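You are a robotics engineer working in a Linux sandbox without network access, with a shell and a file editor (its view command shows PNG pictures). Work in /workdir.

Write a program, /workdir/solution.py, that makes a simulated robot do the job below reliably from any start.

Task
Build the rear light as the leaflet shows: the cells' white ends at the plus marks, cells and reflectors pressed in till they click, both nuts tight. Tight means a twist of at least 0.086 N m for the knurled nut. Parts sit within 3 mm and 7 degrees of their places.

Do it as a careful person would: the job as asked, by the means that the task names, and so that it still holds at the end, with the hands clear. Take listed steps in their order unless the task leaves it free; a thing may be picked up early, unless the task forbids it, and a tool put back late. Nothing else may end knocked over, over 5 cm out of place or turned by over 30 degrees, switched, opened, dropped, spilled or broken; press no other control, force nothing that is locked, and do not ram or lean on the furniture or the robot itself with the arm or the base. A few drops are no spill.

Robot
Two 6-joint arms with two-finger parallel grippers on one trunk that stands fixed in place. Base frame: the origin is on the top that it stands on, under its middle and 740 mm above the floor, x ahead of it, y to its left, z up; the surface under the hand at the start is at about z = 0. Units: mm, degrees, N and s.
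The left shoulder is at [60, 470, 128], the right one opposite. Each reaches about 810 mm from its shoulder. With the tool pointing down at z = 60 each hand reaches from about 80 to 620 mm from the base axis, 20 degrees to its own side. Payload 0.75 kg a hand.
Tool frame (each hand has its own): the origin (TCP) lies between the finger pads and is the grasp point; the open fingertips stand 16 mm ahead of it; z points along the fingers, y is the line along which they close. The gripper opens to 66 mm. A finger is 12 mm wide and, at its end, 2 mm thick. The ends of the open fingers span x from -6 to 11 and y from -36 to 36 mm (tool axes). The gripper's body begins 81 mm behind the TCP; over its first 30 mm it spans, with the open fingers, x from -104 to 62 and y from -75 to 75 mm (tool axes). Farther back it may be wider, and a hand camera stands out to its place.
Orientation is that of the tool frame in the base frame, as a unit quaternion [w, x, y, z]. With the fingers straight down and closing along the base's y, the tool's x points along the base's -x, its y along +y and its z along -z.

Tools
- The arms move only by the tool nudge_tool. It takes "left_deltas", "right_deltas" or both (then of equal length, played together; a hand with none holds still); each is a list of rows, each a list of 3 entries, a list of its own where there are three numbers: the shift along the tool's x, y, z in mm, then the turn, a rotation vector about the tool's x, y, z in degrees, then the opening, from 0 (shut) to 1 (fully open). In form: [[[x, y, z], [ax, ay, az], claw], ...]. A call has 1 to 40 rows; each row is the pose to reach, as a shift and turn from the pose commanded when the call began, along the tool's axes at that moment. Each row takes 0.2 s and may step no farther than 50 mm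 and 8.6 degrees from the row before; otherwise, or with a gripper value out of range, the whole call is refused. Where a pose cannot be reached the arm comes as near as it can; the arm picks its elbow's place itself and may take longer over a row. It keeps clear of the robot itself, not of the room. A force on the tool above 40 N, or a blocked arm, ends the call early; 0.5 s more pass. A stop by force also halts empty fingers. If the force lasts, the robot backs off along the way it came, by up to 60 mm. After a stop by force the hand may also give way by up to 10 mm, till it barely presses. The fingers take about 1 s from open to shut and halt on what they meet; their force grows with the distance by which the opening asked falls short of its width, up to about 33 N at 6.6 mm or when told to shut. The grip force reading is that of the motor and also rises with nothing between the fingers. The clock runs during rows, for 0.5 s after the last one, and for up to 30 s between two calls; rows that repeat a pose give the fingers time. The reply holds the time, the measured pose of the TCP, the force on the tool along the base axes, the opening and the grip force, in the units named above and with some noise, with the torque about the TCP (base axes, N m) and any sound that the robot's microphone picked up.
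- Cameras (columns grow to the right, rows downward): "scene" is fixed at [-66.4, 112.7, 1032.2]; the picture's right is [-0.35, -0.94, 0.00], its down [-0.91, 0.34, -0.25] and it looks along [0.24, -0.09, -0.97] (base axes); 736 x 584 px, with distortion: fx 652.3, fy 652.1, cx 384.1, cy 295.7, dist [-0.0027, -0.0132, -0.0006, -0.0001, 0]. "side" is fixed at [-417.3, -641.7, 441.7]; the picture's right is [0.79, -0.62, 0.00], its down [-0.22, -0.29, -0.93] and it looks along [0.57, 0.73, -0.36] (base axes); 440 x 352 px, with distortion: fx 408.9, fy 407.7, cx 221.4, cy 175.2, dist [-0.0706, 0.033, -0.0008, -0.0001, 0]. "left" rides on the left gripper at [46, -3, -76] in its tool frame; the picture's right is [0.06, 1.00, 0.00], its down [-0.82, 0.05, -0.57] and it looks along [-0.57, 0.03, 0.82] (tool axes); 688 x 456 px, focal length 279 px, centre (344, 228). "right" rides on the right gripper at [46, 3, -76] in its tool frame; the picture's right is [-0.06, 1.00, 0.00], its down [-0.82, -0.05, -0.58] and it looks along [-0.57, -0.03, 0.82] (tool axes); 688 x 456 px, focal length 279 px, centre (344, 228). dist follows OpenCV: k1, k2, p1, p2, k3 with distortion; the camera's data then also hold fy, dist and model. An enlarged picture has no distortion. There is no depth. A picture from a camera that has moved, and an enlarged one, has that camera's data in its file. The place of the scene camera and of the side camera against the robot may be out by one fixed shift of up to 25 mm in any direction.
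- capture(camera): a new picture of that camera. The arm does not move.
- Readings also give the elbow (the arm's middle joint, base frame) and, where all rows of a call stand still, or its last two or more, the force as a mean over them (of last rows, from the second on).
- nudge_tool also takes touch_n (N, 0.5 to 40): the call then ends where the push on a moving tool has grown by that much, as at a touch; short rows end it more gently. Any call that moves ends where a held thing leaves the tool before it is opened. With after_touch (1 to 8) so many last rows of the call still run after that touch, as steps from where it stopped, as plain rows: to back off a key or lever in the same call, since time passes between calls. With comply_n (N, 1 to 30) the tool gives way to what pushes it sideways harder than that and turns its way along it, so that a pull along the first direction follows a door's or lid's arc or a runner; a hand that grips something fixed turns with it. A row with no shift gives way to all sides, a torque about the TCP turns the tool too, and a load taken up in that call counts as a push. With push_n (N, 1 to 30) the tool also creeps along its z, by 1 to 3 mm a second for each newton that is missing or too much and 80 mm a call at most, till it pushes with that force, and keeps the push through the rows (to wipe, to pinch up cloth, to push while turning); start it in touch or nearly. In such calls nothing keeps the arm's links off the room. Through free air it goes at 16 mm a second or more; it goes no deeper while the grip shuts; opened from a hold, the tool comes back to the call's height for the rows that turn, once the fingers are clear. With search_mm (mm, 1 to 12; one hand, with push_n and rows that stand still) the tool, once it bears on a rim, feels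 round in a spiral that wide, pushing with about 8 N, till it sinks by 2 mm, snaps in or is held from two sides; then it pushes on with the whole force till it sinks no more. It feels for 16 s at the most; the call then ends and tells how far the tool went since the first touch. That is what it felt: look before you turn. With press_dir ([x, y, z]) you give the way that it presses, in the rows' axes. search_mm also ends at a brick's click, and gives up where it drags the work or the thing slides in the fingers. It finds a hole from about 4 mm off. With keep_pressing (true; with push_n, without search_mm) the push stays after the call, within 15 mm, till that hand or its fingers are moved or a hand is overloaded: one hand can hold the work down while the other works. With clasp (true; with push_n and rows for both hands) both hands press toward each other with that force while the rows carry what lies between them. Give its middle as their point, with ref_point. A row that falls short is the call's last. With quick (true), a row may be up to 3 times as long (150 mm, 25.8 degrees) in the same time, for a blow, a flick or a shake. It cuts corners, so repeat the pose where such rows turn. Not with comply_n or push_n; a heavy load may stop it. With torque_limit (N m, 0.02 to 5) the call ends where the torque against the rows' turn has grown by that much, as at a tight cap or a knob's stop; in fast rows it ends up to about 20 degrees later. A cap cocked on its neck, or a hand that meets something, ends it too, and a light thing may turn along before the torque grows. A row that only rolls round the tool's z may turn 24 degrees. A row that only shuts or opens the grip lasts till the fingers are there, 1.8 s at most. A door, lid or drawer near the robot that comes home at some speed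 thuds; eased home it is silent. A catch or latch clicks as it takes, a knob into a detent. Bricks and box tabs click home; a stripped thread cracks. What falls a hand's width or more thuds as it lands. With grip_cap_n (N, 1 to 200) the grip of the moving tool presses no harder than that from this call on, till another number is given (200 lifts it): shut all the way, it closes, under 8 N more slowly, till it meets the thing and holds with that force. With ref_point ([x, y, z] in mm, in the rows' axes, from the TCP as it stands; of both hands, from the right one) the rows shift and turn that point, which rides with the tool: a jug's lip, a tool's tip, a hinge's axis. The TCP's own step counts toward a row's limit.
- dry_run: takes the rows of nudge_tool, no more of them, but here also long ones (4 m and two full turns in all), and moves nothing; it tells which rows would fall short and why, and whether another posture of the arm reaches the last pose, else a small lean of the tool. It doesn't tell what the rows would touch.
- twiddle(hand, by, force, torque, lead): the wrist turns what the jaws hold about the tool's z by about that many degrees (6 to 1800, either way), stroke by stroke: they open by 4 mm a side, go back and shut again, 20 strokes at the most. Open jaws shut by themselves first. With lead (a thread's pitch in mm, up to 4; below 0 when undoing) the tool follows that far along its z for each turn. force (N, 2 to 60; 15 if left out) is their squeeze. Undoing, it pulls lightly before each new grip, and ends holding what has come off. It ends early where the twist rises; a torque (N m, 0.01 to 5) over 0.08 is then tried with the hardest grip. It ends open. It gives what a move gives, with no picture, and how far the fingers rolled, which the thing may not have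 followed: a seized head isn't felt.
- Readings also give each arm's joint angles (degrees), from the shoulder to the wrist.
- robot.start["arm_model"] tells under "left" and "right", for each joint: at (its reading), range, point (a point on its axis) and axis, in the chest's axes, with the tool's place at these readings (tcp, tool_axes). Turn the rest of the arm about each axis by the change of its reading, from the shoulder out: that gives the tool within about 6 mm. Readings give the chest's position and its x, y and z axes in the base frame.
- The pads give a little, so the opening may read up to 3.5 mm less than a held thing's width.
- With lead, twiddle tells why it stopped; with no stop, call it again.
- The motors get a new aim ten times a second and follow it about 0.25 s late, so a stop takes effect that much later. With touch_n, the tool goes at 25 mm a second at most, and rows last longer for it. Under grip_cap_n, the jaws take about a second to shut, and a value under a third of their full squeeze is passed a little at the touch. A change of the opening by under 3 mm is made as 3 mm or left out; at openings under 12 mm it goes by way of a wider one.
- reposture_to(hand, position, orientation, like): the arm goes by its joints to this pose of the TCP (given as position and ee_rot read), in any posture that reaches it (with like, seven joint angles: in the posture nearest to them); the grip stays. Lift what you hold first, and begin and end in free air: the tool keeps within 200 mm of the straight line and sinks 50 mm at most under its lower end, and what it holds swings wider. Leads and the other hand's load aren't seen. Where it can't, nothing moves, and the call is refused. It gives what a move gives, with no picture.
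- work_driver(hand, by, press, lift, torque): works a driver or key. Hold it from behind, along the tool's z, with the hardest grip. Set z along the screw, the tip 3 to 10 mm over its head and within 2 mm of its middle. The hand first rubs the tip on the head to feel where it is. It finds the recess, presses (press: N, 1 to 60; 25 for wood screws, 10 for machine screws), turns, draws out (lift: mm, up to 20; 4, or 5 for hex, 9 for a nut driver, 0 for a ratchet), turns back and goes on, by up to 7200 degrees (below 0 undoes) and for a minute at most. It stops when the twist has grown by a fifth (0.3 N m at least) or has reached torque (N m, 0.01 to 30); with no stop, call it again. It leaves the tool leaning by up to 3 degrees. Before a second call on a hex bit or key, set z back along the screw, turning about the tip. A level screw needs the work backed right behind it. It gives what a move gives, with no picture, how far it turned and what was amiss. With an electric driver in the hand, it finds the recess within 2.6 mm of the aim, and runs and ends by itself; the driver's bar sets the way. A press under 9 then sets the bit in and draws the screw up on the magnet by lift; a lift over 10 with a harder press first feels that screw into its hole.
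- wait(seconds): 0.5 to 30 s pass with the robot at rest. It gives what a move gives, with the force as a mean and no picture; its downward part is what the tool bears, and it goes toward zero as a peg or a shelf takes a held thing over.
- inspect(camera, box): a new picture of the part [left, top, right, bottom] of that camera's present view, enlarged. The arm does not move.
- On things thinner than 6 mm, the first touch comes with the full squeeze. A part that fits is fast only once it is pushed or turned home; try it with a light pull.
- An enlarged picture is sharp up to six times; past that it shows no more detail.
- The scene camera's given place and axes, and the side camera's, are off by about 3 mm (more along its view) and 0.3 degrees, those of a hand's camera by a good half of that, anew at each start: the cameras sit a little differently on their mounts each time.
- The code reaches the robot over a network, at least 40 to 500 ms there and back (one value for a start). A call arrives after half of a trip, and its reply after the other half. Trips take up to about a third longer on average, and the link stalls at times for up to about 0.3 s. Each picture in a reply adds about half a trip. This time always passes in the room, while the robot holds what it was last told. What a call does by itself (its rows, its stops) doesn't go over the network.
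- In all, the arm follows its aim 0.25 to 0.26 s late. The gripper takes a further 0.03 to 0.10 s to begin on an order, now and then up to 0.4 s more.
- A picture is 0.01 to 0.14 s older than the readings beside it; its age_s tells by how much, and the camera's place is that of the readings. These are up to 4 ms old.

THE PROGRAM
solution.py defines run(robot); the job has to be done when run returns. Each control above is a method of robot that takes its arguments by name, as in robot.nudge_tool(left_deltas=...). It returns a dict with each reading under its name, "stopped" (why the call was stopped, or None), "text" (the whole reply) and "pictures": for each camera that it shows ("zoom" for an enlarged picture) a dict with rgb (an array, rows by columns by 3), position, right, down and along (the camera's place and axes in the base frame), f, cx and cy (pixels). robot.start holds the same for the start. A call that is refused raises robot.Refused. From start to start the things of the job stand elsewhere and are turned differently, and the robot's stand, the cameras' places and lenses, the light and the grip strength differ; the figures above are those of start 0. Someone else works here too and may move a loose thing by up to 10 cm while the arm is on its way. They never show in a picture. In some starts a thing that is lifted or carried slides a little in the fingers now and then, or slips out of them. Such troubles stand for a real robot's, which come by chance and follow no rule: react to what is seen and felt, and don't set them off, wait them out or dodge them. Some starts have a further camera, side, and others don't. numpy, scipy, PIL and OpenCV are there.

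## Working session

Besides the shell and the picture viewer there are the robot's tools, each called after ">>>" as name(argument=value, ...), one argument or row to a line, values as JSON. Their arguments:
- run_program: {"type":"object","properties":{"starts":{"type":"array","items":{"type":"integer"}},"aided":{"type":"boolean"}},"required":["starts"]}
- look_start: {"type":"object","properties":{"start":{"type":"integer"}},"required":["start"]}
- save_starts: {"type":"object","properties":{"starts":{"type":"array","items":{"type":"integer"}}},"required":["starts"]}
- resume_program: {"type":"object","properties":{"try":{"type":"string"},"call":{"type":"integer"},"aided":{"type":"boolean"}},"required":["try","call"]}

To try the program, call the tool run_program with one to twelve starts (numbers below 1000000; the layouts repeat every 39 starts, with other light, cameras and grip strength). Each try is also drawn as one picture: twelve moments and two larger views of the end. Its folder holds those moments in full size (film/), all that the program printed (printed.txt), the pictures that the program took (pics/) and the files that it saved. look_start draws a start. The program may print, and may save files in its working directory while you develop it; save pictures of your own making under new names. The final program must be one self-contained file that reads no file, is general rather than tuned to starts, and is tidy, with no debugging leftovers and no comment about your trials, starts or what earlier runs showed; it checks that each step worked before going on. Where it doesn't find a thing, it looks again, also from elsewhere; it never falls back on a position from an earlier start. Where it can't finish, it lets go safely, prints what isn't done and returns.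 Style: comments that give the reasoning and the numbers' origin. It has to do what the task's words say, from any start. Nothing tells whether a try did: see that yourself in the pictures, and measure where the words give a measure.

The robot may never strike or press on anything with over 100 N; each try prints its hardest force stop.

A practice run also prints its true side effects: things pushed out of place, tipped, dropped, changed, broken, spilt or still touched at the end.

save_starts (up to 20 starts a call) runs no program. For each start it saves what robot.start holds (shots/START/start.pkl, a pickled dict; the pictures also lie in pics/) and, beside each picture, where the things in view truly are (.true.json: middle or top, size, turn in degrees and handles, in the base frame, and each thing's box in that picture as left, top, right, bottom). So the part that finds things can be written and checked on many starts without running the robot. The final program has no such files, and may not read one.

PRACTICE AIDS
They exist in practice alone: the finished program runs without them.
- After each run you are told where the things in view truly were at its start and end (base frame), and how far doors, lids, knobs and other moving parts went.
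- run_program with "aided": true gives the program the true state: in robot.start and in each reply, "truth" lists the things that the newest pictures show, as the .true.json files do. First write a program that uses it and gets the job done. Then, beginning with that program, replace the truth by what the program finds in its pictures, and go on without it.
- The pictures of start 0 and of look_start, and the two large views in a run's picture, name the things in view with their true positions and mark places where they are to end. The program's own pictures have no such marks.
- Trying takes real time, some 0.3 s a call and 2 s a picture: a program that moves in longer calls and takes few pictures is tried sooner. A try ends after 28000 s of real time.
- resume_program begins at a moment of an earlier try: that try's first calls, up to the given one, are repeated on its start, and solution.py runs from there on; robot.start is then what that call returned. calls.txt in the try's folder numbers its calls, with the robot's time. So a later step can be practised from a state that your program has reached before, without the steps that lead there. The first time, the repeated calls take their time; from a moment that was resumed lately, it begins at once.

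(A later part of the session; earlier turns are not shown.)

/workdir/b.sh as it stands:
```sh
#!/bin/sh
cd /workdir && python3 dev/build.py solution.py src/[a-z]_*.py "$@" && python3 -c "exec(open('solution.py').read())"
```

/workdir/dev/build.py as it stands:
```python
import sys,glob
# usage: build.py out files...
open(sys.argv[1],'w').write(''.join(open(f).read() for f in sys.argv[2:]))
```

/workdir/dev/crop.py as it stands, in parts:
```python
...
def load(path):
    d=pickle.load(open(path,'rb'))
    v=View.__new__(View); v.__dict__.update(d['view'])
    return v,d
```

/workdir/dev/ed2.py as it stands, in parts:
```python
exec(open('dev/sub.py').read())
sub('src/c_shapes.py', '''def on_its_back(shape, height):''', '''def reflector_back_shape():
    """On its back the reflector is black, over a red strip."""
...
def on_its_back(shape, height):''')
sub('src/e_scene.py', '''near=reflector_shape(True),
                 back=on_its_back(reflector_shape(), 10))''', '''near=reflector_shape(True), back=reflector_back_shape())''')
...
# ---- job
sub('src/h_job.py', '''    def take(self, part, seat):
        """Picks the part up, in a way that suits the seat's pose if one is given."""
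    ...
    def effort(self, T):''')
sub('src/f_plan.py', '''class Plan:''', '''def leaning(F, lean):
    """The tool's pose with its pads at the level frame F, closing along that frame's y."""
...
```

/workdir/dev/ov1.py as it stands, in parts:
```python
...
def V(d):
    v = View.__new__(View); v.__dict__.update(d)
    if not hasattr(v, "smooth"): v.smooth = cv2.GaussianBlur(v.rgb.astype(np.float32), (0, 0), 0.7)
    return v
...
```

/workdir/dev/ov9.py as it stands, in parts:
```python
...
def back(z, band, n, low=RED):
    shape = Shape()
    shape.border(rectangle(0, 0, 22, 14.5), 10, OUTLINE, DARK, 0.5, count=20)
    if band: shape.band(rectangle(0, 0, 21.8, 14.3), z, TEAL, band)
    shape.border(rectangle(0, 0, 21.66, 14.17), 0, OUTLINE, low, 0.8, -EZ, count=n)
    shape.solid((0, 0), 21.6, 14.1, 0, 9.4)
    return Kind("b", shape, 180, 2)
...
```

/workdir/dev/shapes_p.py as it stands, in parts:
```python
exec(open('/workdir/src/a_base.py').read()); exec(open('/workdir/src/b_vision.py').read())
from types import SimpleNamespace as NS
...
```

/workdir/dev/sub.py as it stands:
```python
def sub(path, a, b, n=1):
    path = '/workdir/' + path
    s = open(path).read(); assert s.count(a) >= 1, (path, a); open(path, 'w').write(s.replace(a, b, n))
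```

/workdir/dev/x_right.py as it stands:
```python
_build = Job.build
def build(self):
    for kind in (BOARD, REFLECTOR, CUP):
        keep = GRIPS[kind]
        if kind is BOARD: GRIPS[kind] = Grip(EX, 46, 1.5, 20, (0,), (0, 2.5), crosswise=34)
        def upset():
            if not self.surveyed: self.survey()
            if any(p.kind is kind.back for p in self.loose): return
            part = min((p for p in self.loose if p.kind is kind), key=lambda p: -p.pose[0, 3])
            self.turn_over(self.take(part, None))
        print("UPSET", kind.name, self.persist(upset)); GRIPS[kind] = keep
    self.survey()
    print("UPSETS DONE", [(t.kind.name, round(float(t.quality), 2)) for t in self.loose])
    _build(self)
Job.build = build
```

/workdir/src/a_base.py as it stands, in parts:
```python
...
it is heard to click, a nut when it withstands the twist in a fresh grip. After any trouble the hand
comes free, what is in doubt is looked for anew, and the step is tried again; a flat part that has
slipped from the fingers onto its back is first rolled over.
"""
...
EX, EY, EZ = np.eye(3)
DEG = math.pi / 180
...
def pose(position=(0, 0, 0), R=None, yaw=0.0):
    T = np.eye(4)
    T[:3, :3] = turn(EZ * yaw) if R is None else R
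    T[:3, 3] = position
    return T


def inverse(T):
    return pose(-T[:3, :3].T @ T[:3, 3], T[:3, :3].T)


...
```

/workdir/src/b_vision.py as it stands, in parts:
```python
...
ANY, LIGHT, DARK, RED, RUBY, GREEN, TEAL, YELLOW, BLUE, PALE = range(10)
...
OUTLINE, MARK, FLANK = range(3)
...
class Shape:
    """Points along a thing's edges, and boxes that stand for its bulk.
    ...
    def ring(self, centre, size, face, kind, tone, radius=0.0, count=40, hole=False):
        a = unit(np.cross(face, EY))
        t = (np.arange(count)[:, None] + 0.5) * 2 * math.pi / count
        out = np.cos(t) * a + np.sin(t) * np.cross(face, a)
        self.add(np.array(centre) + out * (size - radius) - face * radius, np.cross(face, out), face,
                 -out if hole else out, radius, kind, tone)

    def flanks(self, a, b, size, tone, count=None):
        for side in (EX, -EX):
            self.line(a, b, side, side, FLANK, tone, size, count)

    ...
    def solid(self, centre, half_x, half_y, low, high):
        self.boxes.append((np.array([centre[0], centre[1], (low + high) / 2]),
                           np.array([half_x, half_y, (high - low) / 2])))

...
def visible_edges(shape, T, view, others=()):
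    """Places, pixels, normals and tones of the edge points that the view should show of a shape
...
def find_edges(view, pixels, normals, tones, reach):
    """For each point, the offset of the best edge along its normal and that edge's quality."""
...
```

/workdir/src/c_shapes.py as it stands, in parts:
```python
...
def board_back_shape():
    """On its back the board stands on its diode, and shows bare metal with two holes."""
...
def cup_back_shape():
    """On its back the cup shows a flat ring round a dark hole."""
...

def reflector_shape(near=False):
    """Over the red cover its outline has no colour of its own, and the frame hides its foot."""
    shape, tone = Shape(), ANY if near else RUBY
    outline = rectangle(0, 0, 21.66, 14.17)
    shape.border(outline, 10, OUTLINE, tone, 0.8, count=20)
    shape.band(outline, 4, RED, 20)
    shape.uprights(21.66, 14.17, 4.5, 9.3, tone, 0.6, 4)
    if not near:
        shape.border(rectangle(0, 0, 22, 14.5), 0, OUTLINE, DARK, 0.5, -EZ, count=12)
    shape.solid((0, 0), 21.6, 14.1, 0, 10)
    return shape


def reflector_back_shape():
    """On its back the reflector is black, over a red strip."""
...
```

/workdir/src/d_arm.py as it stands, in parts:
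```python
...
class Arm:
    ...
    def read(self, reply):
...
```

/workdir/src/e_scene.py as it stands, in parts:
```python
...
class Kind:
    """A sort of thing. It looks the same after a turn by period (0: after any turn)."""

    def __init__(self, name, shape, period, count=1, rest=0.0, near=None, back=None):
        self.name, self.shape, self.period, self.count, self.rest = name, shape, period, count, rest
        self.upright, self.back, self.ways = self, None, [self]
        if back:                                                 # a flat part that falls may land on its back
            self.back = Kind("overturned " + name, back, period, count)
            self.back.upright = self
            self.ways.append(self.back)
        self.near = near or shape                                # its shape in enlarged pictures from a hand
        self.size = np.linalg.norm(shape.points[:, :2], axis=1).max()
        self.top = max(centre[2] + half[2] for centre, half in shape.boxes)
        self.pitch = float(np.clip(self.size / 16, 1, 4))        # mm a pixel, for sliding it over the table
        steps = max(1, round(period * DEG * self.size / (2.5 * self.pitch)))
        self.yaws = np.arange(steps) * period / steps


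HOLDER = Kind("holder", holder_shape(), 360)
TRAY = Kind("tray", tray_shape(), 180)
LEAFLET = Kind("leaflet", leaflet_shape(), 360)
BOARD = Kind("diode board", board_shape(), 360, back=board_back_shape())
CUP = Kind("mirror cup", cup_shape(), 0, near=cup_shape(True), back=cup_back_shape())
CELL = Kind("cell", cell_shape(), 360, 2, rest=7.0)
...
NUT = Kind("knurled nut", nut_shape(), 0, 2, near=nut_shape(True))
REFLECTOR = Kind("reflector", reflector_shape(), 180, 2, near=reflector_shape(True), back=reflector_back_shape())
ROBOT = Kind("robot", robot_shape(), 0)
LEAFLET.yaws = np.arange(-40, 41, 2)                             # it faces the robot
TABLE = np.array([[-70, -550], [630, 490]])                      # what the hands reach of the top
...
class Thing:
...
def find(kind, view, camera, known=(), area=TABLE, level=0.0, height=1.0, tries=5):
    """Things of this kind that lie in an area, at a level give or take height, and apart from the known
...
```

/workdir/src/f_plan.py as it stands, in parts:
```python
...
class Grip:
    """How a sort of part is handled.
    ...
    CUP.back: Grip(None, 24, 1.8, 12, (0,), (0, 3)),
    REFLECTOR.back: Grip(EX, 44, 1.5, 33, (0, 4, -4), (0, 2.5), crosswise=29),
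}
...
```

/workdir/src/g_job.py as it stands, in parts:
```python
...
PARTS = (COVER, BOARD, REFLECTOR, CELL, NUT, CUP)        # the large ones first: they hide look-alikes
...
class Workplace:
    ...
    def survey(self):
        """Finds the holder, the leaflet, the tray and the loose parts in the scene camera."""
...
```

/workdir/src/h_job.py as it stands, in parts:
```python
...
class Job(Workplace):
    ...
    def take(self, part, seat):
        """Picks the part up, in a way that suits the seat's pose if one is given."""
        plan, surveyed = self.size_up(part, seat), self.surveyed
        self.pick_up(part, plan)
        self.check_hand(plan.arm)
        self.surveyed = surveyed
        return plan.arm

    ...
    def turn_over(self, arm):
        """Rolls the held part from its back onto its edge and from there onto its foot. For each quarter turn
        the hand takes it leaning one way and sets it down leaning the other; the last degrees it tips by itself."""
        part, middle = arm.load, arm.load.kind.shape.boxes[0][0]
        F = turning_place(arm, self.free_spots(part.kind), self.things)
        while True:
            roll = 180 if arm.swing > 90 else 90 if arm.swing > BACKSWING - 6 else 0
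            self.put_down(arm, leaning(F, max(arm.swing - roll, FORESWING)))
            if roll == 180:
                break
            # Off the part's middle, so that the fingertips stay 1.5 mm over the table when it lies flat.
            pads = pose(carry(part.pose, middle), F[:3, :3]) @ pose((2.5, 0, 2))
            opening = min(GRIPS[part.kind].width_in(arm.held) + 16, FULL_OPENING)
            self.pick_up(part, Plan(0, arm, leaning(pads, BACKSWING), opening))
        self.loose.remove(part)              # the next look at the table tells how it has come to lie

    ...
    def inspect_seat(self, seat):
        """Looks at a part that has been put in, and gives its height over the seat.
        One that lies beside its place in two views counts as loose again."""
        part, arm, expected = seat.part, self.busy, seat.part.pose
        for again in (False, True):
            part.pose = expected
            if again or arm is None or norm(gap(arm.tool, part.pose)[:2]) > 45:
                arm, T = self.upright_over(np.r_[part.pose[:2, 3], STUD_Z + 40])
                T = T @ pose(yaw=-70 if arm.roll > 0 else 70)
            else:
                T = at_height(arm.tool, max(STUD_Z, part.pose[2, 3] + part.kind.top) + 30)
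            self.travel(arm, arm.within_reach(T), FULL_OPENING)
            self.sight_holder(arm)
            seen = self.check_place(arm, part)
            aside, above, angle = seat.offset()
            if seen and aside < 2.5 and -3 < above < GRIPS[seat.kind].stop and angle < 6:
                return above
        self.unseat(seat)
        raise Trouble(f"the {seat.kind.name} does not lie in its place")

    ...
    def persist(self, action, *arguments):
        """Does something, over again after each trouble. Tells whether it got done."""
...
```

>>> run_program(
  starts=[124,126],
)

```text
start 124: the program ran to its end; ended at 444 s after 394 calls; force stops 0; side effects: none; picture: runs/059_start124/film.png
truly, at the start (base frame, mm): diode board middle [226.0, 240.0, 7.0], turned 0.0 degrees; mirror cup middle [333.0, 154.0, 5.0], turned -150.0 degrees; light cover middle [313.0, -299.0, 11.0], turned -161.0 degrees; battery cell middle [471.0, 323.0, 7.0], turned 150.0 degrees; prism reflector middle [105.0, -319.0, 5.0], turned -64.0 degrees; knurled nut middle [199.0, -98.0, 6.0], turned 27.0 degrees; battery cell middle [439.0, 200.0, 7.0], turned 93.0 degrees; prism reflector middle [293.0, -433.0, 5.0], turned 76.0 degrees; knurled nut middle [356.0, -172.0, 6.0], turned 91.0 degrees; rear light leaflet middle [560.0, -46.0, 133.0], turned -83.0 degrees
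truly, at the end (base frame, mm): diode board middle [226.0, 240.0, 7.0], turned 0.0 degrees; mirror cup middle [333.0, 154.0, 5.0], turned -150.0 degrees; light cover middle [313.0, -299.0, 11.0], turned -161.0 degrees; battery cell middle [471.0, 323.0, 7.0], turned 150.0 degrees; prism reflector middle [105.0, -319.0, 5.0], turned -64.0 degrees; knurled nut middle [182.0, -162.0, 9.0], turned 133.0 degrees; battery cell middle [439.0, 200.0, 7.0], turned 93.0 degrees; prism reflector middle [293.0, -433.0, 5.0], turned 76.0 degrees; knurled nut middle [267.0, -96.0, 6.0], turned 92.0 degrees; carrier clip box middle [660.0, 550.0, 55.0], turned -88.0 degrees
.89), ([198.0, -182.0], 0.89)]
== take knurled nut[ 198. -182.] | call 257 t 286.6 real 353
== pick_up knurled nut[ 197. -182.] | call 260 t 306.7 real 361
   come_down True calls 6 miss [1.14 0.06 0.34]
   swing 0 open 16.6
   held right [ 1.89  0.02 17.4 ] lean 0 open 16.6
== survey  | call 277 t 329.1 real 380
    [('holder', [264.0, 57.0, 0.0], 1.0), ('leaflet', [469.0, -61.0, 0.0], 0.81), ('tray', [324.0, 277.0, 0.0], 0.87), ('cover', [315.0, -302.0, 0.0], 0.71), ('diode bo', [230.0, 237.0, 0.0], 0.83), ('reflecto', [296.0, -436.0, 0.0], 0.78), ('reflecto', [108.0, -321.0, 0.0], 0.77), ('cell', [443.0, 197.0, 7.0], 0.89), ('cell', [476.0, 320.0, 7.0], 0.87), ('knurled ', [260.0, -144.0, 0.0], 0.88), ('knurled ', [197.0, -180.0, 0.0], 0.88), ('mirror c', [337.0, 151.0, 0.0], 0.86)]
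DROP 5 [ 200. -180.] [([260.0, -144.0], 0.88), ([197.0, -180.0], 0.88)]
== take knurled nut[ 260. -144.] | call 305 t 338.3 real 421
== pick_up knurled nut[ 260. -143.] | call 308 t 358.9 real 430
   come_down True calls 3 miss [0.83 0.27 0.3 ]
   swing 0 open 16.6
   held right [ 0.91 -0.   18.6 ] lean 0 open 16.6
== survey  | call 322 t 376.8 real 445
    [('holder', [264.0, 57.0, 0.0], 1.0), ('leaflet', [469.0, -61.0, 0.0], 0.82), ('tray', [324.0, 277.0, 0.0], 0.85), ('cover', [315.0, -302.0, 0.0], 0.71), ('diode bo', [230.0, 237.0, 0.0], 0.83), ('reflecto', [108.0, -321.0, 0.0], 0.77), ('reflecto', [295.0, -436.0, 0.0], 0.76), ('cell', [443.0, 197.0, 7.0], 0.89), ('cell', [476.0, 320.0, 7.0], 0.87), ('knurled ', [270.0, -98.0, 0.0], 0.88), ('knurled ', [197.0, -180.0, 0.0], 0.88), ('mirror c', [337.0, 151.0, 0.0], 0.89)]
DROP 6 [ 260. -120.] [([270.0, -98.0], 0.88), ([197.0, -180.0], 0.88)]
== take knurled nut[ 197. -180.] | call 350 t 386.8 real 485
== pick_up knurled nut[ 197. -180.] | call 353 t 406.6 real 493
   come_down True calls 2 miss [ 0.13 -0.27  0.2 ]
   swing 0 open 16.6
   held right [ 1.77  0.01 18.94] lean 0 open 16.6
== survey  | call 366 t 423.2 real 505
    [('holder', [264.0, 57.0, 0.0], 1.0), ('leaflet', [469.0, -61.0, 0.0], 0.82), ('tray', [324.0, 277.0, 0.0], 0.85), ('cover', [315.0, -302.0, 0.0], 0.71), ('diode bo', [230.0, 237.0, 0.0], 0.83), ('reflecto', [296.0, -436.0, 0.0], 0.78), ('reflecto', [108.0, -321.0, 0.0], 0.76), ('cell', [443.0, 197.0, 7.0], 0.89), ('cell', [476.0, 320.0, 7.0], 0.87), ('knurled ', [271.0, -98.0, 0.0], 0.89), ('mirror c', [337.0, 151.0, 0.0], 0.87)]
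DROP 7 [ 170. -180.] [([271.0, -98.0], 0.89)]
END calls 394 real 543

start 126: the program ran to its end; ended at 457 s after 363 calls; force stops 0; side effects: none; picture: runs/059_start126/film.png
truly, at the start (base frame, mm): diode board middle [130.0, 279.0, 7.0], turned -180.0 degrees; mirror cup middle [246.0, 206.0, 5.0], turned -46.0 degrees; light cover middle [442.0, -248.0, 11.0], turned 164.0 degrees; battery cell middle [459.0, 327.0, 7.0], turned 150.0 degrees; prism reflector middle [175.0, -199.0, 5.0], turned 26.0 degrees; knurled nut middle [311.0, -64.0, 6.0], turned 112.0 degrees; battery cell middle [379.0, 208.0, 7.0], turned 9.0 degrees; prism reflector middle [256.0, -345.0, 5.0], turned 62.0 degrees; knurled nut middle [352.0, -108.0, 6.0], turned -52.0 degrees; rear light leaflet middle [579.0, 39.0, 133.0], turned -98.0 degrees
truly, at the end (base frame, mm): diode board middle [130.0, 279.0, 7.0], turned -180.0 degrees; mirror cup middle [246.0, 206.0, 5.0], turned -46.0 degrees; light cover middle [443.0, -246.0, 11.0], turned 164.0 degrees; battery cell middle [459.0, 327.0, 7.0], turned 150.0 degrees; prism reflector middle [175.0, -199.0, 5.0], turned 26.0 degrees; knurled nut middle [406.0, -274.0, 9.0], turned -26.0 degrees; battery cell middle [379.0, 208.0, 7.0], turned 9.0 degrees; prism reflector middle [256.0, -345.0, 5.0], turned 62.0 degrees; knurled nut middle [340.0, -379.0, 6.0], turned -56.0 degrees; scrap tray middle [215.0, 950.0, 15.0], turned -90.0 degrees; rusty sprocket middle [350.0, 970.0, 6.0], turned -80.0 degrees; carrier clip box middle [660.0, 550.0, 55.0], turned -88.0 degrees
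, ('cell', [377.0, 207.0, 7.0], 0.8), ('knurled ', [391.0, -402.0, 0.0], 0.84), ('mirror c', [244.0, 205.0, 0.0], 0.9)]
DROP 4 [ 380. -390.] [([391.0, -402.0], 0.84)]
== take knurled nut[ 391. -402.] | call 248 t 317.6 real 377
== pick_up knurled nut[ 393. -405.] | call 251 t 335.8 real 384
   come_down True calls 2 miss [0.48 0.08 0.2 ]
   swing 0 open 16.6
   held right [ 1.24  0.07 17.65] lean 0 open 16.6
== survey  | call 264 t 352.1 real 397
    [('holder', [258.0, 58.0, 0.0], 1.0), ('leaflet', [483.0, 51.0, 0.0], 0.83), ('tray', [319.0, 278.0, 0.0], 0.74), ('cover', [440.0, -248.0, 0.0], 0.74), ('diode bo', [129.0, 278.0, 0.0], 0.79), ('reflecto', [254.0, -346.0, 0.0], 0.82), ('reflecto', [172.0, -201.0, 0.0], 0.81), ('cell', [459.0, 325.0, 7.0], 0.85), ('cell', [377.0, 207.0, 7.0], 0.8), ('knurled ', [377.0, -390.0, 0.0], 0.84), ('mirror c', [244.0, 205.0, 0.0], 0.9)]
DROP 5 [ 380. -390.] [([377.0, -390.0], 0.84)]
== take knurled nut[ 377. -390.] | call 286 t 358.8 real 432
== pick_up knurled nut[ 378. -392.] | call 289 t 377.0 real 438
   come_down True calls 3 miss [ 0.44 -0.19  0.18]
   swing 0 open 16.6
   held right [ 1.08  0.1  17.22] lean 0 open 16.6
== survey  | call 303 t 394.0 real 454
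    [('holder', [258.0, 58.0, 0.0], 1.0), ('leaflet', [483.0, 51.0, 0.0], 0.83), ('tray', [319.0, 278.0, 0.0], 0.74), ('cover', [440.0, -248.0, 0.0], 0.74), ('diode bo', [129.0, 278.0, 0.0], 0.79), ('reflecto', [254.0, -346.0, 0.0], 0.82), ('reflecto', [172.0, -201.0, 0.0], 0.81), ('cell', [459.0, 325.0, 7.0], 0.84), ('cell', [377.0, 207.0, 7.0], 0.8), ('knurled ', [382.0, -392.0, 0.0], 0.82), ('mirror c', [244.0, 205.0, 0.0], 0.9)]
DROP 6 [ 380. -390.] [([382.0, -392.0], 0.82)]
== take knurled nut[ 382. -392.] | call 325 t 401.5 real 489
== pick_up knurled nut[ 383. -394.] | call 328 t 420.3 real 495
   come_down True calls 2 miss [ 0.51 -0.34  0.12]
   swing 0 open 16.6
   held right [ 2.55  0.08 18.  ] lean 0 open 16.6
== survey  | call 341 t 437.1 real 507
    [('holder', [258.0, 58.0, 0.0], 1.0), ('leaflet', [483.0, 51.0, 0.0], 0.83), ('tray', [319.0, 278.0, 0.0], 0.74), ('cover', [440.0, -248.0, 0.0], 0.74), ('diode bo', [129.0, 278.0, 0.0], 0.79), ('reflecto', [254.0, -346.0, 0.0], 0.82), ('reflecto', [172.0, -201.0, 0.0], 0.81), ('cell', [459.0, 325.0, 7.0], 0.84), ('cell', [377.0, 207.0, 7.0], 0.8), ('knurled ', [337.0, -380.0, 0.0], 0.86), ('mirror c', [244.0, 205.0, 0.0], 0.9)]
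DROP 7 [ 380. -390.] [([337.0, -380.0], 0.86)]
END calls 363 real 540
```

```bash
cd /workdir && python3 - <<'E'
exec(open('dev/sub.py').read())
sub('src/c_shapes.py', '''def reflector_shape(near=False):''', '''def nut_side_shape():
    """Tipped onto its side, the nut has its axis along x."""
    shape = Shape(rough=0.45)
    shape.flanks((-5, 0, 9), (5, 0, 9), 9.0, YELLOW, 12)
    for s in (1, -1):
        shape.ring((5.5 * s, 0, 9), 8.8, s * EX, OUTLINE, YELLOW, count=40)
        shape.ring((5.5 * s, 0, 9), 2.85, s * EX, MARK, LIGHT, count=12, hole=True)
    for a in (20, 45, 70):
        shape.solid((0, 0), 5.2, 8.5 * math.cos(a * DEG), 9 - 8.5 * math.sin(a * DEG), 9 + 8.5 * math.sin(a * DEG))
    return shape


def reflector_shape(near=False):''')
sub('src/e_scene.py', '''    """A sort of thing. It looks the same after a turn by period (0: after any turn)."""

    def __init__(self, name, shape, period, count=1, rest=0.0, near=None, back=None):
        self.name, self.shape, self.period, self.count, self.rest = name, shape, period, count, rest
        self.upright, self.back, self.ways = self, None, [self]
        if back:                                                 # a flat part that falls may land on its back
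            self.back = Kind("overturned " + name, back, period, count)
            self.back.upright = self
            self.ways.append(self.back)
''', '''    """A sort of thing. It looks the same after a turn by period (0: after any turn)."""

    def __init__(self, name, shape, period, count=1, rest=0.0, near=None):
        self.name, self.shape, self.period, self.count, self.rest = name, shape, period, count, rest
        self.upright, self.fallen, self.ways, self.roll = self, None, [self], 0
''')
sub('src/e_scene.py', '''        self.yaws = np.arange(steps) * period / steps
''', '''        self.yaws = np.arange(steps) * period / steps

    def may_fall(self, shape, period, roll):
        """A part that slips from the fingers may land rolled over by so many degrees, and then shows this shape."""
        self.fallen = Kind("overturned " + self.name, shape, period, self.count)
        self.fallen.upright, self.fallen.roll = self, roll
        self.ways.append(self.fallen)
''')
sub('src/e_scene.py', '360, back=board_back_shape())', '360)')
sub('src/e_scene.py', ', back=cup_back_shape())', ')')
sub('src/e_scene.py', ', back=reflector_back_shape())', ')')
sub('src/e_scene.py', '''LEAFLET.yaws = np''', '''BOARD.may_fall(board_back_shape(), 360, 180)
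CUP.may_fall(cup_back_shape(), 0, 180)
NUT.may_fall(nut_side_shape(), 180, 90)
REFLECTOR.may_fall(reflector_back_shape(), 180, 180)
LEAFLET.yaws = np''')
sub('src/f_plan.py', '''    REFLECTOR.back: Grip(''', '''    NUT.fallen: Grip(EY, 18, 3, 15, (0,), (0, 2)),
    REFLECTOR.back: Grip(''')
sub('src/h_job.py', '''        """Rolls the held part from its back onto its edge and from there onto its foot. For each quarter turn
        the hand takes it leaning one way and sets it down leaning the other; the last degrees it tips by itself."""''',
'''        """Rolls the held part back onto its foot, a quarter turn at a time. For each, the hand takes it leaning
        one way and sets it down leaning the other; the last degrees it tips by itself."""''')
sub('src/h_job.py', '            if roll == 180:\n', '            if roll >= part.kind.roll:\n')
sub('src/a_base.py', '''a flat part that has
slipped from the fingers onto its back is first rolled over.''', '''a part that has
slipped from the fingers and lies overturned is first rolled back.''')
E
sed -i 's/\.back\b/.fallen/g' src/*.py dev/x_right.py && grep -n "fallen" src/*.py | cut -c1-150 && ./b.sh && cat > dev/ov10.py <<'E'
__name__ = "x"
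exec(open('dev/ov1.py').read())
KINDS = {w.name: w for k in (HOLDER, TRAY, LEAFLET, ROBOT, *PARTS) for w in k.ways}
ims = []
for f in ("059_start124/nut7", "059_start126/nut7", "059_start126/nut5", "059_start124/nut2", "055_start104/upset_board", "055_start106/upset_board", "055_start107/upset_board"):
    d = pickle.load(open(f"runs/{f}.pkl", "rb")); v = V(d["view"]); c = d["camera"]
    known = [Thing(KINDS[k], T) for k, T in d["fixed"]]
    g = find(NUT.fallen, v, c, known); print(f, [(t.pose[:2, 3].round().tolist(), round(float(t.quality), 2)) for t in g[:3]])
    _, px, nn, tt = visible_edges(NUT.fallen.shape, inverse(c) @ g[0].pose, v); o, q = find_edges(v, px, nn, tt, 2)
    m = np.clip(px.mean(0).astype(int), 30, v.size - 31)
    im = cv2.resize(v.rgb[m[1]-30:m[1]+30, m[0]-30:m[0]+30], None, fx=4, fy=4, interpolation=cv2.INTER_CUBIC)
    for p, a, b in zip((px - m + 30.5) * 4, o, q): cv2.circle(im, tuple(int(x) for x in p), 1, (0, 255, 0) if abs(a) < 1.2 and b > .25 else (255, 0, 255), -1)
    ims.append(im)
cv2.imwrite('dev/a.png', np.hstack(ims[:4])[:, :, ::-1])
E
python3 dev/ov10.py
```

```text
src/e_scene.py:11:        self.upright, self.fallen, self.ways, self.roll = self, None, [self], 0
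src/e_scene.py:21:        self.fallen = Kind("overturned " + self.name, shape, period, self.count)
src/e_scene.py:22:        self.fallen.upright, self.fallen.roll = self, roll
src/e_scene.py:23:        self.ways.append(self.fallen)
src/f_plan.py:35:    BOARD.fallen: Grip(EX, 46, 6, 20, (0,), (0, 2.5), crosswise=34),
src/f_plan.py:36:    CUP.fallen: Grip(None, 24, 1.8, 12, (0,), (0, 3)),
src/f_plan.py:37:    NUT.fallen: Grip(EY, 18, 3, 15, (0,), (0, 2)),
src/f_plan.py:38:    REFLECTOR.fallen: Grip(EX, 44, 1.5, 33, (0, 4, -4), (0, 2.5), crosswise=29),
src/g_job.py:139:        for kind in (LEAFLET, *PARTS, TRAY, *(kind.fallen for kind in PARTS if kind.fallen)):
src/g_job.py:179:        """Looks for a part that has fallen onto the plate, into the housing or onto the cover."""
src/h_job.py:150:            if arm and arm.load and arm.load.kind is kind.fallen:
059_start124/nut7 [([184.0, -163.0], 0.82), ([348.0, 320.0], 0.48), ([298.0, 233.0], 0.47)]
059_start126/nut7 [([402.0, -275.0], 0.68), ([341.0, 235.0], 0.47), ([291.0, 235.0], 0.46)]
059_start126/nut5 [([402.0, -275.0], 0.67), ([341.0, 235.0], 0.47), ([291.0, 235.0], 0.46)]
059_start124/nut2 [([347.0, 233.0], 0.48), ([297.0, 233.0], 0.47), ([470.0, 158.0], 0.46)]
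055_start104/upset_board [([520.0, -137.0], 0.48), ([520.0, 322.0], 0.42), ([347.0, 190.0], 0.41)]
055_start106/upset_board [([415.0, -256.0], 0.47), ([237.0, 314.0], 0.38), ([237.0, 232.0], 0.36)]
055_start107/upset_board [([240.0, -485.0], 0.45), ([468.0, 263.0], 0.4), ([249.0, -488.0], 0.35)]
```

View /workdir/dev/a.png

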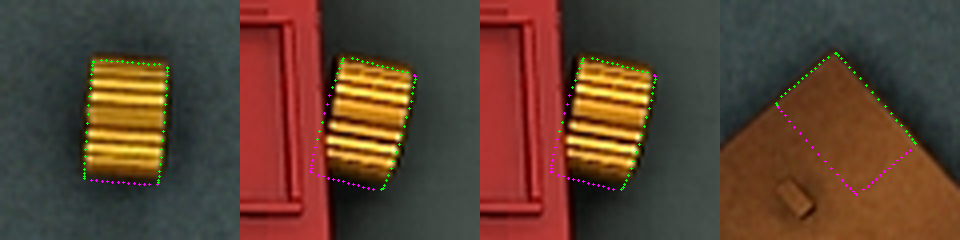

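```bash
cd /workdir && cat > dev/x_right.py <<'E'
_build = Job.build
def build(self):
    for kind, n in ((NUT, 1), (NUT, 2), (REFLECTOR, 1)):
        kind.roll = kind.fallen.roll
        def upset():
            if not self.surveyed: self.survey()
            if sum(p.kind is kind.fallen for p in self.loose) >= n: return
            part = min((p for p in self.loose if p.kind is kind), key=lambda p: -p.pose[0, 3])
            self.turn_over(self.take(part, None))
        print("UPSET", kind.name, self.persist(upset)); kind.roll = 0
    self.survey()
    print("UPSETS DONE", [(t.kind.name, round(float(t.quality), 2)) for t in self.loose])
    _build(self)
    print("\n" * 1500)
Job.build = build
E
./b.sh dev/dbg.py dev/x_right.py
```

```text
(no output)
```

>>> run_program(
  starts=[124,127,129],
)

```text
start 124: the program ran to its end; ended at 2184 s after 1344 calls; force stops 0; side effects: none; picture: runs/060_start124/film.png
truly, at the start (base frame, mm): diode board middle [226.0, 240.0, 7.0], turned 0.0 degrees; mirror cup middle [333.0, 154.0, 5.0], turned -150.0 degrees; light cover middle [313.0, -299.0, 11.0], turned -161.0 degrees; battery cell middle [471.0, 323.0, 7.0], turned 150.0 degrees; prism reflector middle [105.0, -319.0, 5.0], turned -64.0 degrees; knurled nut middle [199.0, -98.0, 6.0], turned 27.0 degrees; battery cell middle [439.0, 200.0, 7.0], turned 93.0 degrees; prism reflector middle [293.0, -433.0, 5.0], turned 76.0 degrees; knurled nut middle [356.0, -172.0, 6.0], turned 91.0 degrees; rear light leaflet middle [560.0, -46.0, 133.0], turned -83.0 degrees
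truly, at the end (base frame, mm): diode board middle [260.0, 60.0, 37.0], turned -90.0 degrees; mirror cup middle [259.0, 60.0, 44.0], turned -151.0 degrees; light cover middle [260.0, 59.0, 49.0], turned -91.0 degrees; prism reflector middle [260.0, 92.0, 62.0], turned 89.0 degrees; knurled nut middle [260.0, -1.0, 63.0], turned -141.0 degrees; battery cell middle [260.0, 98.0, 39.0], turned -90.0 degrees; prism reflector middle [259.0, 27.0, 62.0], turned -91.0 degrees; knurled nut middle [260.0, 121.0, 63.0], turned 11.0 degrees
8  31.63  57.42   0.6   -0.54 179.7 ] offset [0.67 0.81 0.73]
== press_home reflector[264.  90.] | call 1324 t 2139.8 real 2236
   come_down True calls 5 miss [0.68 0.23 0.32]
      lower d 6.0 push 0: tips [ 2.04 27.56 67.72] tilt [-0.17  0.13] yaw -61.9 F [ 1.2 -2.9 11. ] open 0.0
      lower d 6.0 push 0: tips [ 1.97 27.51 67.63] tilt [-0.22  0.24] yaw -62.1 F [ 0.2 -1.1 17.6] open 0.0
      lower d 0.0 push 3: tips [ 1.87 27.5  67.73] tilt [-0.26  0.33] yaw -62.1 F [ 2.6 -4.9 13.1] open 0.0
      lower d 0.0 push 6: tips [ 1.87 27.51 67.64] tilt [-0.26  0.32] yaw -62.1 F [ 1.7 -4.1 14.1] open 0.0
      lower d 0.0 push 9: tips [ 1.78 27.6  67.63] tilt [-0.25  0.31] yaw -62.1 F [-0.4  0.8 15. ] open 0.0
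      lower d 0.0 push 12: tips [ 1.77 27.61 67.54] tilt [-0.25  0.3 ] yaw -62.1 F [ 2.1 -3.9 20.7] open 0.0
   t 2170.7 call 1340 REPLY heard: snap
      lower d 0.0 push 15: tips [ 1.65 27.86 66.64] tilt [-0.19  0.2 ] yaw -62.1 F [ 1.8 -2.3 22.8] open 0.0





























































































































































































































































































































































































































































































































































































































































































































































































































































































































































































































































































































































































































































































































































































































































































































































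END calls 1344 real 2278

start 127: the program ran to its end; ended at 2000 s after 1250 calls; force stops 1, the hardest at 40 N; side effects: none; picture: runs/060_start127/film.png
truly, at the start (base frame, mm): diode board middle [129.0, 127.0, 7.0], turned 61.0 degrees; mirror cup middle [162.0, 14.0, 5.0], turned -103.0 degrees; light cover middle [391.0, -287.0, 11.0], turned 175.0 degrees; battery cell middle [538.0, 184.0, 7.0], turned 119.0 degrees; prism reflector middle [24.0, -132.0, 5.0], turned -94.0 degrees; knurled nut middle [396.0, -122.0, 6.0], turned 126.0 degrees; battery cell middle [277.0, 248.0, 7.0], turned -134.0 degrees; prism reflector middle [103.0, -220.0, 5.0], turned -10.0 degrees; knurled nut middle [308.0, -168.0, 6.0], turned -132.0 degrees; rear light leaflet middle [629.0, -78.0, 133.0], turned -89.0 degrees
truly, at the end (base frame, mm): diode board middle [309.0, 10.0, 37.0], turned -90.0 degrees; mirror cup middle [310.0, 10.0, 44.0], turned -103.0 degrees; light cover middle [311.0, 11.0, 49.0], turned -90.0 degrees; battery cell middle [310.0, -28.0, 40.0], turned -90.0 degrees; prism reflector middle [311.0, 43.0, 62.0], turned -91.0 degrees; knurled nut middle [310.0, -51.0, 63.0], turned 175.0 degrees; battery cell middle [310.0, 48.0, 39.0], turned -90.0 degrees; prism reflector middle [311.0, -22.0, 62.0], turned -90.0 degrees; knurled nut middle [310.0, 71.0, 62.0], turned 55.0 degrees; scrap tray middle [265.0, 900.0, 15.0], turned -90.0 degrees; rusty sprocket middle [400.0, 920.0, 6.0], turned -80.0 degrees
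t 1955.6 real 1957
   come_down True calls 2 miss [0.18 0.38 0.38]
      lower d 6.0 push 0: tips [ 2.66 31.52 68.24] tilt [-0.05 -0.22] yaw -59.2 F [ 2.2 -5.  10.7] open 0.0
      lower d 6.0 push 0: tips [ 2.79 31.32 68.14] tilt [-0.19  0.  ] yaw -59.1 F [ 2.4 -4.7 16.9] open 0.0
      lower d 0.0 push 3: tips [ 2.79 31.32 68.24] tilt [-0.19  0.01] yaw -59.2 F [-0.6  0.3  9.1] open 0.0
      lower d 0.0 push 6: tips [ 2.79 31.42 68.14] tilt [-0.18 -0.01] yaw -59.2 F [-0.6 -0.3 13.2] open 0.0
      lower d 0.0 push 9: tips [ 2.75 31.41 68.03] tilt [-0.1   0.02] yaw -59.3 F [ 4.4 -6.2 18.6] open 0.0
      lower d 0.0 push 12: tips [ 2.68 31.61 68.01] tilt [ 0.09 -0.07] yaw -59.3 F [-6.3  6.8 15.3] open 0.0
      lower d 0.0 push 15: tips [ 2.69 31.81 67.91] tilt [ 0.11 -0.11] yaw -59.3 F [-1.1  0.5 21. ] open 0.0
   t 1985.4 call 1245 REPLY heard: snap
      lower d 0.0 push 18: tips [ 2.5  31.68 66.79] tilt [ 0.12 -0.11] yaw -59.3 F [ 1.1 -2.9 25.4] open 0.0


















































































































































































































































































































































































































































































































































































































































































































































































































































































































































































































































































































































































































































































































































































































































































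










































































END calls 1250 real 1997

start 129: the program ran to its end; ended at 2707 s after 1572 calls; force stops 0; side effects: none; picture: runs/060_start129/film.png
truly, at the start (base frame, mm): diode board middle [259.0, -195.0, 7.0], turned 114.0 degrees; mirror cup middle [177.0, 207.0, 5.0], turned -32.0 degrees; light cover middle [194.0, -330.0, 11.0], turned 122.0 degrees; battery cell middle [387.0, 94.0, 7.0], turned -94.0 degrees; prism reflector middle [331.0, -208.0, 5.0], turned -60.0 degrees; knurled nut middle [374.0, -59.0, 6.0], turned -133.0 degrees; battery cell middle [438.0, -74.0, 7.0], turned -52.0 degrees; prism reflector middle [380.0, -294.0, 5.0], turned -160.0 degrees; knurled nut middle [414.0, -199.0, 6.0], turned -86.0 degrees; carrier clip box middle [710.0, 450.0, 55.0], turned -88.0 degrees; lens wipe box middle [710.0, 325.0, 38.0], turned -94.0 degrees; scrap tray middle [265.0, 850.0, 15.0], turned -90.0 degrees
truly, at the end (base frame, mm): diode board middle [310.0, -39.0, 37.0], turned -92.0 degrees; mirror cup middle [310.0, -40.0, 44.0], turned -31.0 degrees; light cover middle [310.0, -39.0, 49.0], turned -90.0 degrees; battery cell middle [310.0, -2.0, 39.0], turned -90.0 degrees; prism reflector middle [310.0, -72.0, 62.0], turned 90.0 degrees; knurled nut middle [310.0, 21.0, 63.0], turned -65.0 degrees; prism reflector middle [310.0, -7.0, 62.0], turned 89.0 degrees; knurled nut middle [310.0, -101.0, 63.0], turned 176.0 degrees; scrap tray middle [265.0, 850.0, 15.0], turned -90.0 degrees
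 [145] check_place reflector share 0.95 n 84 strain 0.7 moved [ 0.09  0.31  0.18  0.11 -0.92  0.75]
   seat [-0.12 34.   57.53  0.    0.09 -1.26] offset [0.36 0.98 1.19]
== press_home reflector[315. -15.] | call 1557 t 2678.2 real 2801
   come_down True calls 2 miss [ 0.51 -0.21  0.35]
      lower d 6.0 push 0: tips [ 0.93 36.85 67.82] tilt [-0.09 -0.34] yaw 60.5 F [3.4 6.3 9.6] open 0.0
      lower d 6.0 push 0: tips [ 1.19 37.06 67.88] tilt [-0.2  -0.54] yaw 60.6 F [ -4.9 -12.1   6.3] open 0.0
      lower d 0.0 push 3: tips [ 0.83 36.67 67.9 ] tilt [-0.04 -0.25] yaw 60.3 F [ -5.8 -10.2   4.3] open 0.0
      lower d 0.0 push 6: tips [ 0.69 36.61 67.73] tilt [ 0.08 -0.01] yaw 60.2 F [ -5.4 -11.2   8.5] open 0.0
      lower d 0.0 push 9: tips [ 0.69 36.71 67.73] tilt [ 0.08 -0.03] yaw 60.2 F [-2.7 -5.2 12.4] open 0.0
   t 2693.2 call 1568 REPLY heard: snap
      lower d 0.0 push 12: tips [ 1.08 36.9  66.82] tilt [0.09 0.02] yaw 60.2 F [-3.1 -5.4 14.8] open 0.0


















































































































































































































































































































































































































































































































































































































































































































































































































































































































































































































































































































































































































































































































































































































































































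










































































END calls 1572 real 2828
```

```bash
cd /workdir && for s in 124 127 129; do echo "== $s"; grep -n "UPSET\|^trouble\|== turn_over\|not done\|== take over\|== sweep" runs/060_start$s/printed.txt | cut -c1-200 | sed 's/ | call.*//'; done
```

```text
== 124
17:trouble: the fingers did not shut on the knurled nut
31:== turn_over right
55:UPSET knurled nut True
68:== turn_over right
90:UPSET knurled nut True
103:== turn_over right
134:trouble: the fingers did not shut on the reflector
138:UPSET reflector True
141:UPSETS DONE [('cover', 0.72), ('diode board', 0.83), ('reflector', 0.78), ('cell', 0.89), ('cell', 0.87), ('mirror cup', 0.87), ('overturned reflector', 0.71), ('overturned knurled nut', 0.8)]
306:== take overturned knurled nut[ 200. -152.]
317:== turn_over right
401:== take overturned knurled nut[ 349. -208.]
404:trouble: the overturned knurled nut is not where it was seen
412:trouble: the knurled nut is not where it was seen
417:== sweep knurled nut
420:trouble: no knurled nut is to be seen
425:== sweep knurled nut
426:== take overturned knurled nut[ 349. -209.]
437:== turn_over right
518:== take overturned reflector[ 372. -403.]
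529:== turn_over right
== 127
21:== turn_over right
44:UPSET knurled nut True
57:== turn_over right
79:UPSET knurled nut True
92:== turn_over right
129:UPSET reflector True
132:UPSETS DONE [('cover', 0.83), ('diode board', 0.76), ('reflector', 0.63), ('cell', 0.83), ('cell', 0.81), ('mirror cup', 0.88), ('overturned reflector', 0.75), ('overturned knurled nut', 0.81), ('
263:trouble: stopped in row 3 (left hand): the force on the tool passed its limit at 40 N (the readings are from after the stop); the commanded pose is now the measured one
287:trouble: the cell does not click
355:== take overturned knurled nut[ 232. -152.]
367:== turn_over right
448:== take overturned knurled nut[ 201. -212.]
459:== turn_over right
542:== take overturned reflector[ 231. -267.]
552:== turn_over right
== 129
20:== turn_over right
43:UPSET knurled nut True
56:== turn_over right
77:UPSET knurled nut True
90:== turn_over right
119:trouble: the fingers did not shut on the reflector
123:UPSET reflector True
126:UPSETS DONE [('cover', 0.71), ('diode board', 0.84), ('reflector', 0.74), ('cell', 0.9), ('cell', 0.88), ('mirror cup', 0.86), ('overturned reflector', 0.78), ('overturned knurled nut', 0.68), ('o
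280:== take overturned knurled nut[174. -87.]
289:trouble: stopped in row 8 (right hand): the held thing left the tool; the commanded pose is now the measured one
294:== take overturned knurled nut[ 325. -328.]
305:== turn_over right
448:trouble: the fingers did not shut on the reflector
488:== take overturned reflector[ 381. -407.]
498:== turn_over right
578:trouble: the reflector does not lie in its place
590:trouble: the fingers did not shut on the reflector
595:== sweep reflector
600:trouble: the reflector is not where it was seen
605:== sweep reflector
610:trouble: the reflector is not where it was seen
615:== sweep reflector
620:trouble: the reflector is not where it was seen
625:== sweep reflector
```

```bash
cd /workdir && p(){ sed -n "$2" runs/060_start$1/printed.txt | grep -v "lower d\|^$" | sed "s/\[('holder.*\(('[a-z ]*', \[[^]]*\], [0-9.]*), ('[a-z ]*', \[[^]]*\], [0-9.]*), ('[a-z ]*', \[[^]]*\], [0-9.]*)\)\]/... \1/; s/ moved \[.*//; s/ t [0-9.]* real.*//" | cut -c1-190; }; p 124 401,430p; echo; sed -n 254,290p runs/060_start127/printed.txt | cut -c1-150; echo; p 129 436,450p; p 129 560,640p
```

```text
== take overturned knurled nut[ 349. -208.] | call 770
   [84] measure nut share 0.25 n 19 strain 0.5
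   [85] measure nut share 0.32 n 24 strain 0.5
trouble: the overturned knurled nut is not where it was seen
== recover  | call 775
== step  | call 778
== survey  | call 778
    ... ('reflecto', [108.0, -321.0, 0.0], 0.81), ('knurled ', [350.0, -207.0, 0.0], 0.6), ('overturn', [372.0, -403.0, 0.0], 0.7)
== take knurled nut[ 350. -207.] | call 793
   [86] measure nut share 0.41 n 39 strain 0.5
   [87] measure nut share 0.49 n 47 strain 0.4
trouble: the knurled nut is not where it was seen
== recover  | call 796
== step  | call 799
== survey  | call 799
    ... ('knurled ', [263.0, -4.0, 57.0], 0.9), ('reflecto', [108.0, -321.0, 0.0], 0.79), ('overturn', [372.0, -403.0, 0.0], 0.7)
== sweep knurled nut | call 814
   [88] sight_holder holder share 0.99 n 134 strain 0.4
   [89] sight_holder holder share 0.98 n 136 strain 0.8
trouble: no knurled nut is to be seen
== recover  | call 874
== step  | call 877
== survey  | call 877
    ... ('knurled ', [263.0, -4.0, 57.0], 0.9), ('reflecto', [108.0, -321.0, 0.0], 0.79), ('overturn', [372.0, -403.0, 0.0], 0.71)
== sweep knurled nut | call 892
== take overturned knurled nut[ 349. -209.] | call 923
   [90] measure nut share 0.72 n 55 strain 1.3
   [91] measure nut share 0.86 n 65 strain 1.6
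== pick_up overturned knurled nut[ 349. -208.] | call 926
   come_down True calls 5 miss [0.75 0.68 0.4 ]

      lower d 6.0 push 0: tips [  2.12 -42.73  48.73] tilt [-0.18  0.42] yaw -63.0 F [  4.8 -10.2  14.3] open 0.0
      lower d 0.0 push 3: tips [  2.13 -42.77  48.81] tilt [-0.22  0.52] yaw -63.0 F [ 4.4 -8.8  8.9] open 0.0
      lower d 0.0 push 6: tips [  2.13 -42.68  48.72] tilt [-0.22  0.5 ] yaw -63.0 F [  6.1 -10.3  13.2] open 0.0
      lower d 0.0 push 9: tips [  2.13 -42.66  48.71] tilt [-0.19  0.45] yaw -63.0 F [-3.6  8.  10.2] open 0.0
      lower d 0.0 push 12: tips [  2.22 -42.54  48.63] tilt [-0.17  0.39] yaw -63.0 F [-4.1  8.  14.7] open 0.0
      lower d 0.0 push 15: tips [  2.23 -42.56  48.51] tilt [-0.18  0.43] yaw -63.0 F [ 1.  -0.4 20.8] open 0.0
      lower d 0.0 push 18: tips [  2.19 -42.59  48.51] tilt [-0.15  0.56] yaw -62.9 F [-5.   9.3 19.6] open 0.0
      lower d 0.0 push 21: tips [  2.24 -42.59  48.41] tilt [-0.23  0.51] yaw -63.0 F [ 4.1 -7.9 28.7] open 0.0
   t 775.0 call 482 REPLY stopped in row 3 (left hand): the force on the tool passed its limit at 40 N (the readings are from after the stop); the com
trouble: stopped in row 3 (left hand): the force on the tool passed its limit at 40 N (the readings are from after the stop); the commanded pose is no
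== recover  | call 482 t 775.0 real 726
== step  | call 485 t 779.3 real 729
== make_fast cell[314. -30.] | call 485 t 779.3 real 729
== inspect_seat cell[314. -30.] | call 485 t 779.3 real 729
   [56] sight_holder holder share 0.88 n 147 strain 0.6 moved [ 0.11  0.1  -0.23  0.02  0.    0.01]
   [57] check_place cell share 0.76 n 80 strain 1.0 moved [-0.44  0.1  -0.24  0.45  0.22 -1.57]
   seat [ -0.22 -38.45  40.74   1.05  19.67   2.02] offset [0.5  1.44 2.74]
== press_home cell[314. -30.] | call 491 t 783.9 real 734
   come_down True calls 3 miss [ 0.25 -0.59  0.09]
      lower d 6.0 push 0: tips [  2.58 -43.44  48.65] tilt [-0.23  0.33] yaw -63.0 F [-0.6  0.6  5.1] open 0.0
      lower d 0.0 push 3: tips [  2.29 -42.41  48.75] tilt [-0.12  0.1 ] yaw -63.0 F [-4.7 10.9  1.6] open 0.0
      lower d 0.0 push 6: tips [  2.38 -42.41  48.65] tilt [-0.12  0.1 ] yaw -63.0 F [-0.3 -1.  10.4] open 0.0
      lower d 0.0 push 9: tips [  2.4  -42.45  48.66] tilt [-0.19  0.24] yaw -63.0 F [  6.2 -13.4  15.5] open 0.0
      lower d 0.0 push 12: tips [  2.39 -42.33  48.54] tilt [-0.13  0.11] yaw -63.0 F [-4.9  9.7 13.9] open 0.0
      lower d 0.0 push 15: tips [  2.39 -42.33  48.54] tilt [-0.13  0.11] yaw -63.0 F [-4.4 10.1 15.3] open 0.0
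      lower d 0.0 push 18: tips [  2.49 -42.35  48.42] tilt [-0.16  0.16] yaw -63.0 F [-2.9  5.7 20. ] open 0.0
      lower d 0.0 push 21: tips [  2.47 -42.38  48.31] tilt [-0.07  0.17] yaw -63.0 F [ 5.4 -9.1 28. ] open 0.0
      lower d 0.0 push 24: tips [  2.46 -42.37  48.32] tilt [-0.1   0.24] yaw -63.0 F [  7.1 -11.2  29.7] open 0.0
      lower d 0.0 push 27: tips [  2.55 -42.36  48.22] tilt [-0.1   0.24] yaw -62.9 F [  5.8 -11.3  35. ] open 0.0
== inspect_seat cell[314. -30.] | call 509 t 809.6 real 757
   [58] sight_holder holder share 0.88 n 153 strain 0.7 moved [ 0.02 -0.16 -0.24  0.05 -0.02 -0.01]
   [59] check_place cell share 0.75 n 79 strain 0.2 moved [-0.09  0.07 -0.    0.1  -0.18 -0.07]
   seat [ -0.27 -38.43  40.58   1.27  19.67   1.97] offset [0.51 1.28 2.86]
trouble: the cell does not click
== recover  | call 515 t 814.0 real 762
== step  | call 518 t 818.2 real 764
== take cell[314. -30.] | call 518 t 818.2 real 769

== inspect_seat knurled nut[315.  13.] | call 938
   [96] sight_holder holder share 1.00 n 85 strain 0.7
   [97] check_place nut share 1.00 n 94 strain 0.6
   seat [ -0.21  61.03  57.91   0.45  -0.59 165.01] offset [0.21 0.91 0.74]
== step  | call 943
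== take reflector[ 338. -216.] | call 943
   [98] measure reflector share 0.80 n 80 strain 0.3
   [99] measure reflector share 0.99 n 87 strain 0.4
== pick_up reflector[ 338. -217.] | call 948
   come_down True calls 2 miss [ 0.68 -0.54  0.31]
trouble: the fingers did not shut on the reflector
== recover  | call 955
== step  | call 958
   [120] check_place reflector share 1.00 n 88 strain 3.2
   seat [  0.98  35.71  57.78  -0.06   0.89 179.92] offset [1.99 1.   1.01]
== press_home reflector[315. -14.] | call 1147
   come_down True calls 8 miss [0.46 0.65 0.24]
== inspect_seat reflector[315. -14.] | call 1169
   [121] sight_holder holder share 0.98 n 55 strain 0.8
   [122] check_place reflector share 0.99 n 87 strain 1.6
   [123] sight_holder holder share 0.95 n 76 strain 2.9
   [124] check_place reflector share 0.99 n 67 strain 0.8
trouble: the reflector does not lie in its place
== recover  | call 1179
== step  | call 1182
== take reflector[316. -12.] | call 1182
   [125] measure reflector share 0.67 n 67 strain 0.6
   [126] measure reflector share 0.94 n 83 strain 0.5
== pick_up reflector[316. -12.] | call 1185
   come_down True calls 3 miss [0.39 0.31 0.4 ]
trouble: the fingers did not shut on the reflector
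== recover  | call 1195
== step  | call 1198
== survey  | call 1198
    ... ('knurled ', [316.0, -110.0, 58.0], 0.9), ('knurled ', [315.0, 13.0, 58.0], 0.87), ('reflecto', [315.0, -79.0, 57.0], 0.77)
== sweep reflector | call 1213
   [127] sight_holder holder share 1.00 n 121 strain 0.5
== take reflector[313. -39.] | call 1272
   [128] measure reflector share 0.44 n 35 strain 2.9
   [129] measure reflector share 0.43 n 38 strain 2.4
trouble: the reflector is not where it was seen
== recover  | call 1275
== step  | call 1278
== survey  | call 1278
    ... ('knurled ', [316.0, -110.0, 58.0], 0.9), ('knurled ', [315.0, 13.0, 58.0], 0.87), ('reflecto', [315.0, -79.0, 57.0], 0.77)
== sweep reflector | call 1293
   [130] sight_holder holder share 1.00 n 120 strain 0.5
== take reflector[312. -39.] | call 1350
   [131] measure reflector share 0.49 n 39 strain 3.7
   [132] measure reflector share 0.47 n 41 strain 2.5
trouble: the reflector is not where it was seen
== recover  | call 1353
== step  | call 1356
== survey  | call 1356
    ... ('knurled ', [316.0, -110.0, 58.0], 0.9), ('knurled ', [315.0, 13.0, 58.0], 0.87), ('reflecto', [315.0, -79.0, 57.0], 0.77)
== sweep reflector | call 1371
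   [133] sight_holder holder share 1.00 n 120 strain 0.6
== take reflector[304. -67.] | call 1425
   [134] measure reflector share 0.46 n 27 strain 2.3
   [135] measure reflector share 0.61 n 30 strain 2.9
trouble: the reflector is not where it was seen
== recover  | call 1429
== step  | call 1432
== survey  | call 1432
    ... ('knurled ', [316.0, -110.0, 58.0], 0.9), ('knurled ', [315.0, 13.0, 58.0], 0.87), ('reflecto', [315.0, -79.0, 57.0], 0.77)
== sweep reflector | call 1447
   [136] sight_holder holder share 0.98 n 120 strain 0.6
== take reflector[314. -10.] | call 1504
   [137] measure reflector share 0.61 n 61 strain 0.8
   [138] measure reflector share 0.98 n 86 strain 1.2
== pick_up reflector[316. -11.] | call 1507
   come_down True calls 5 miss [0.49 0.09 0.1 ]
   swing 0 open 42.5
   [139] check_hand reflector share 1.00 n 59 strain 0.8
   held right [ 2.08  0.14 19.64] lean 1 open 42.5
== put_in right reflector[315. -14.] | call 1518
   [140] check_hand reflector share 1.00 n 60 strain 0.1
   [141] sight_holder holder share 0.89 n 24 strain 0.3
   come_down True calls 23 miss [ 0.77 -0.15  0.24]
```

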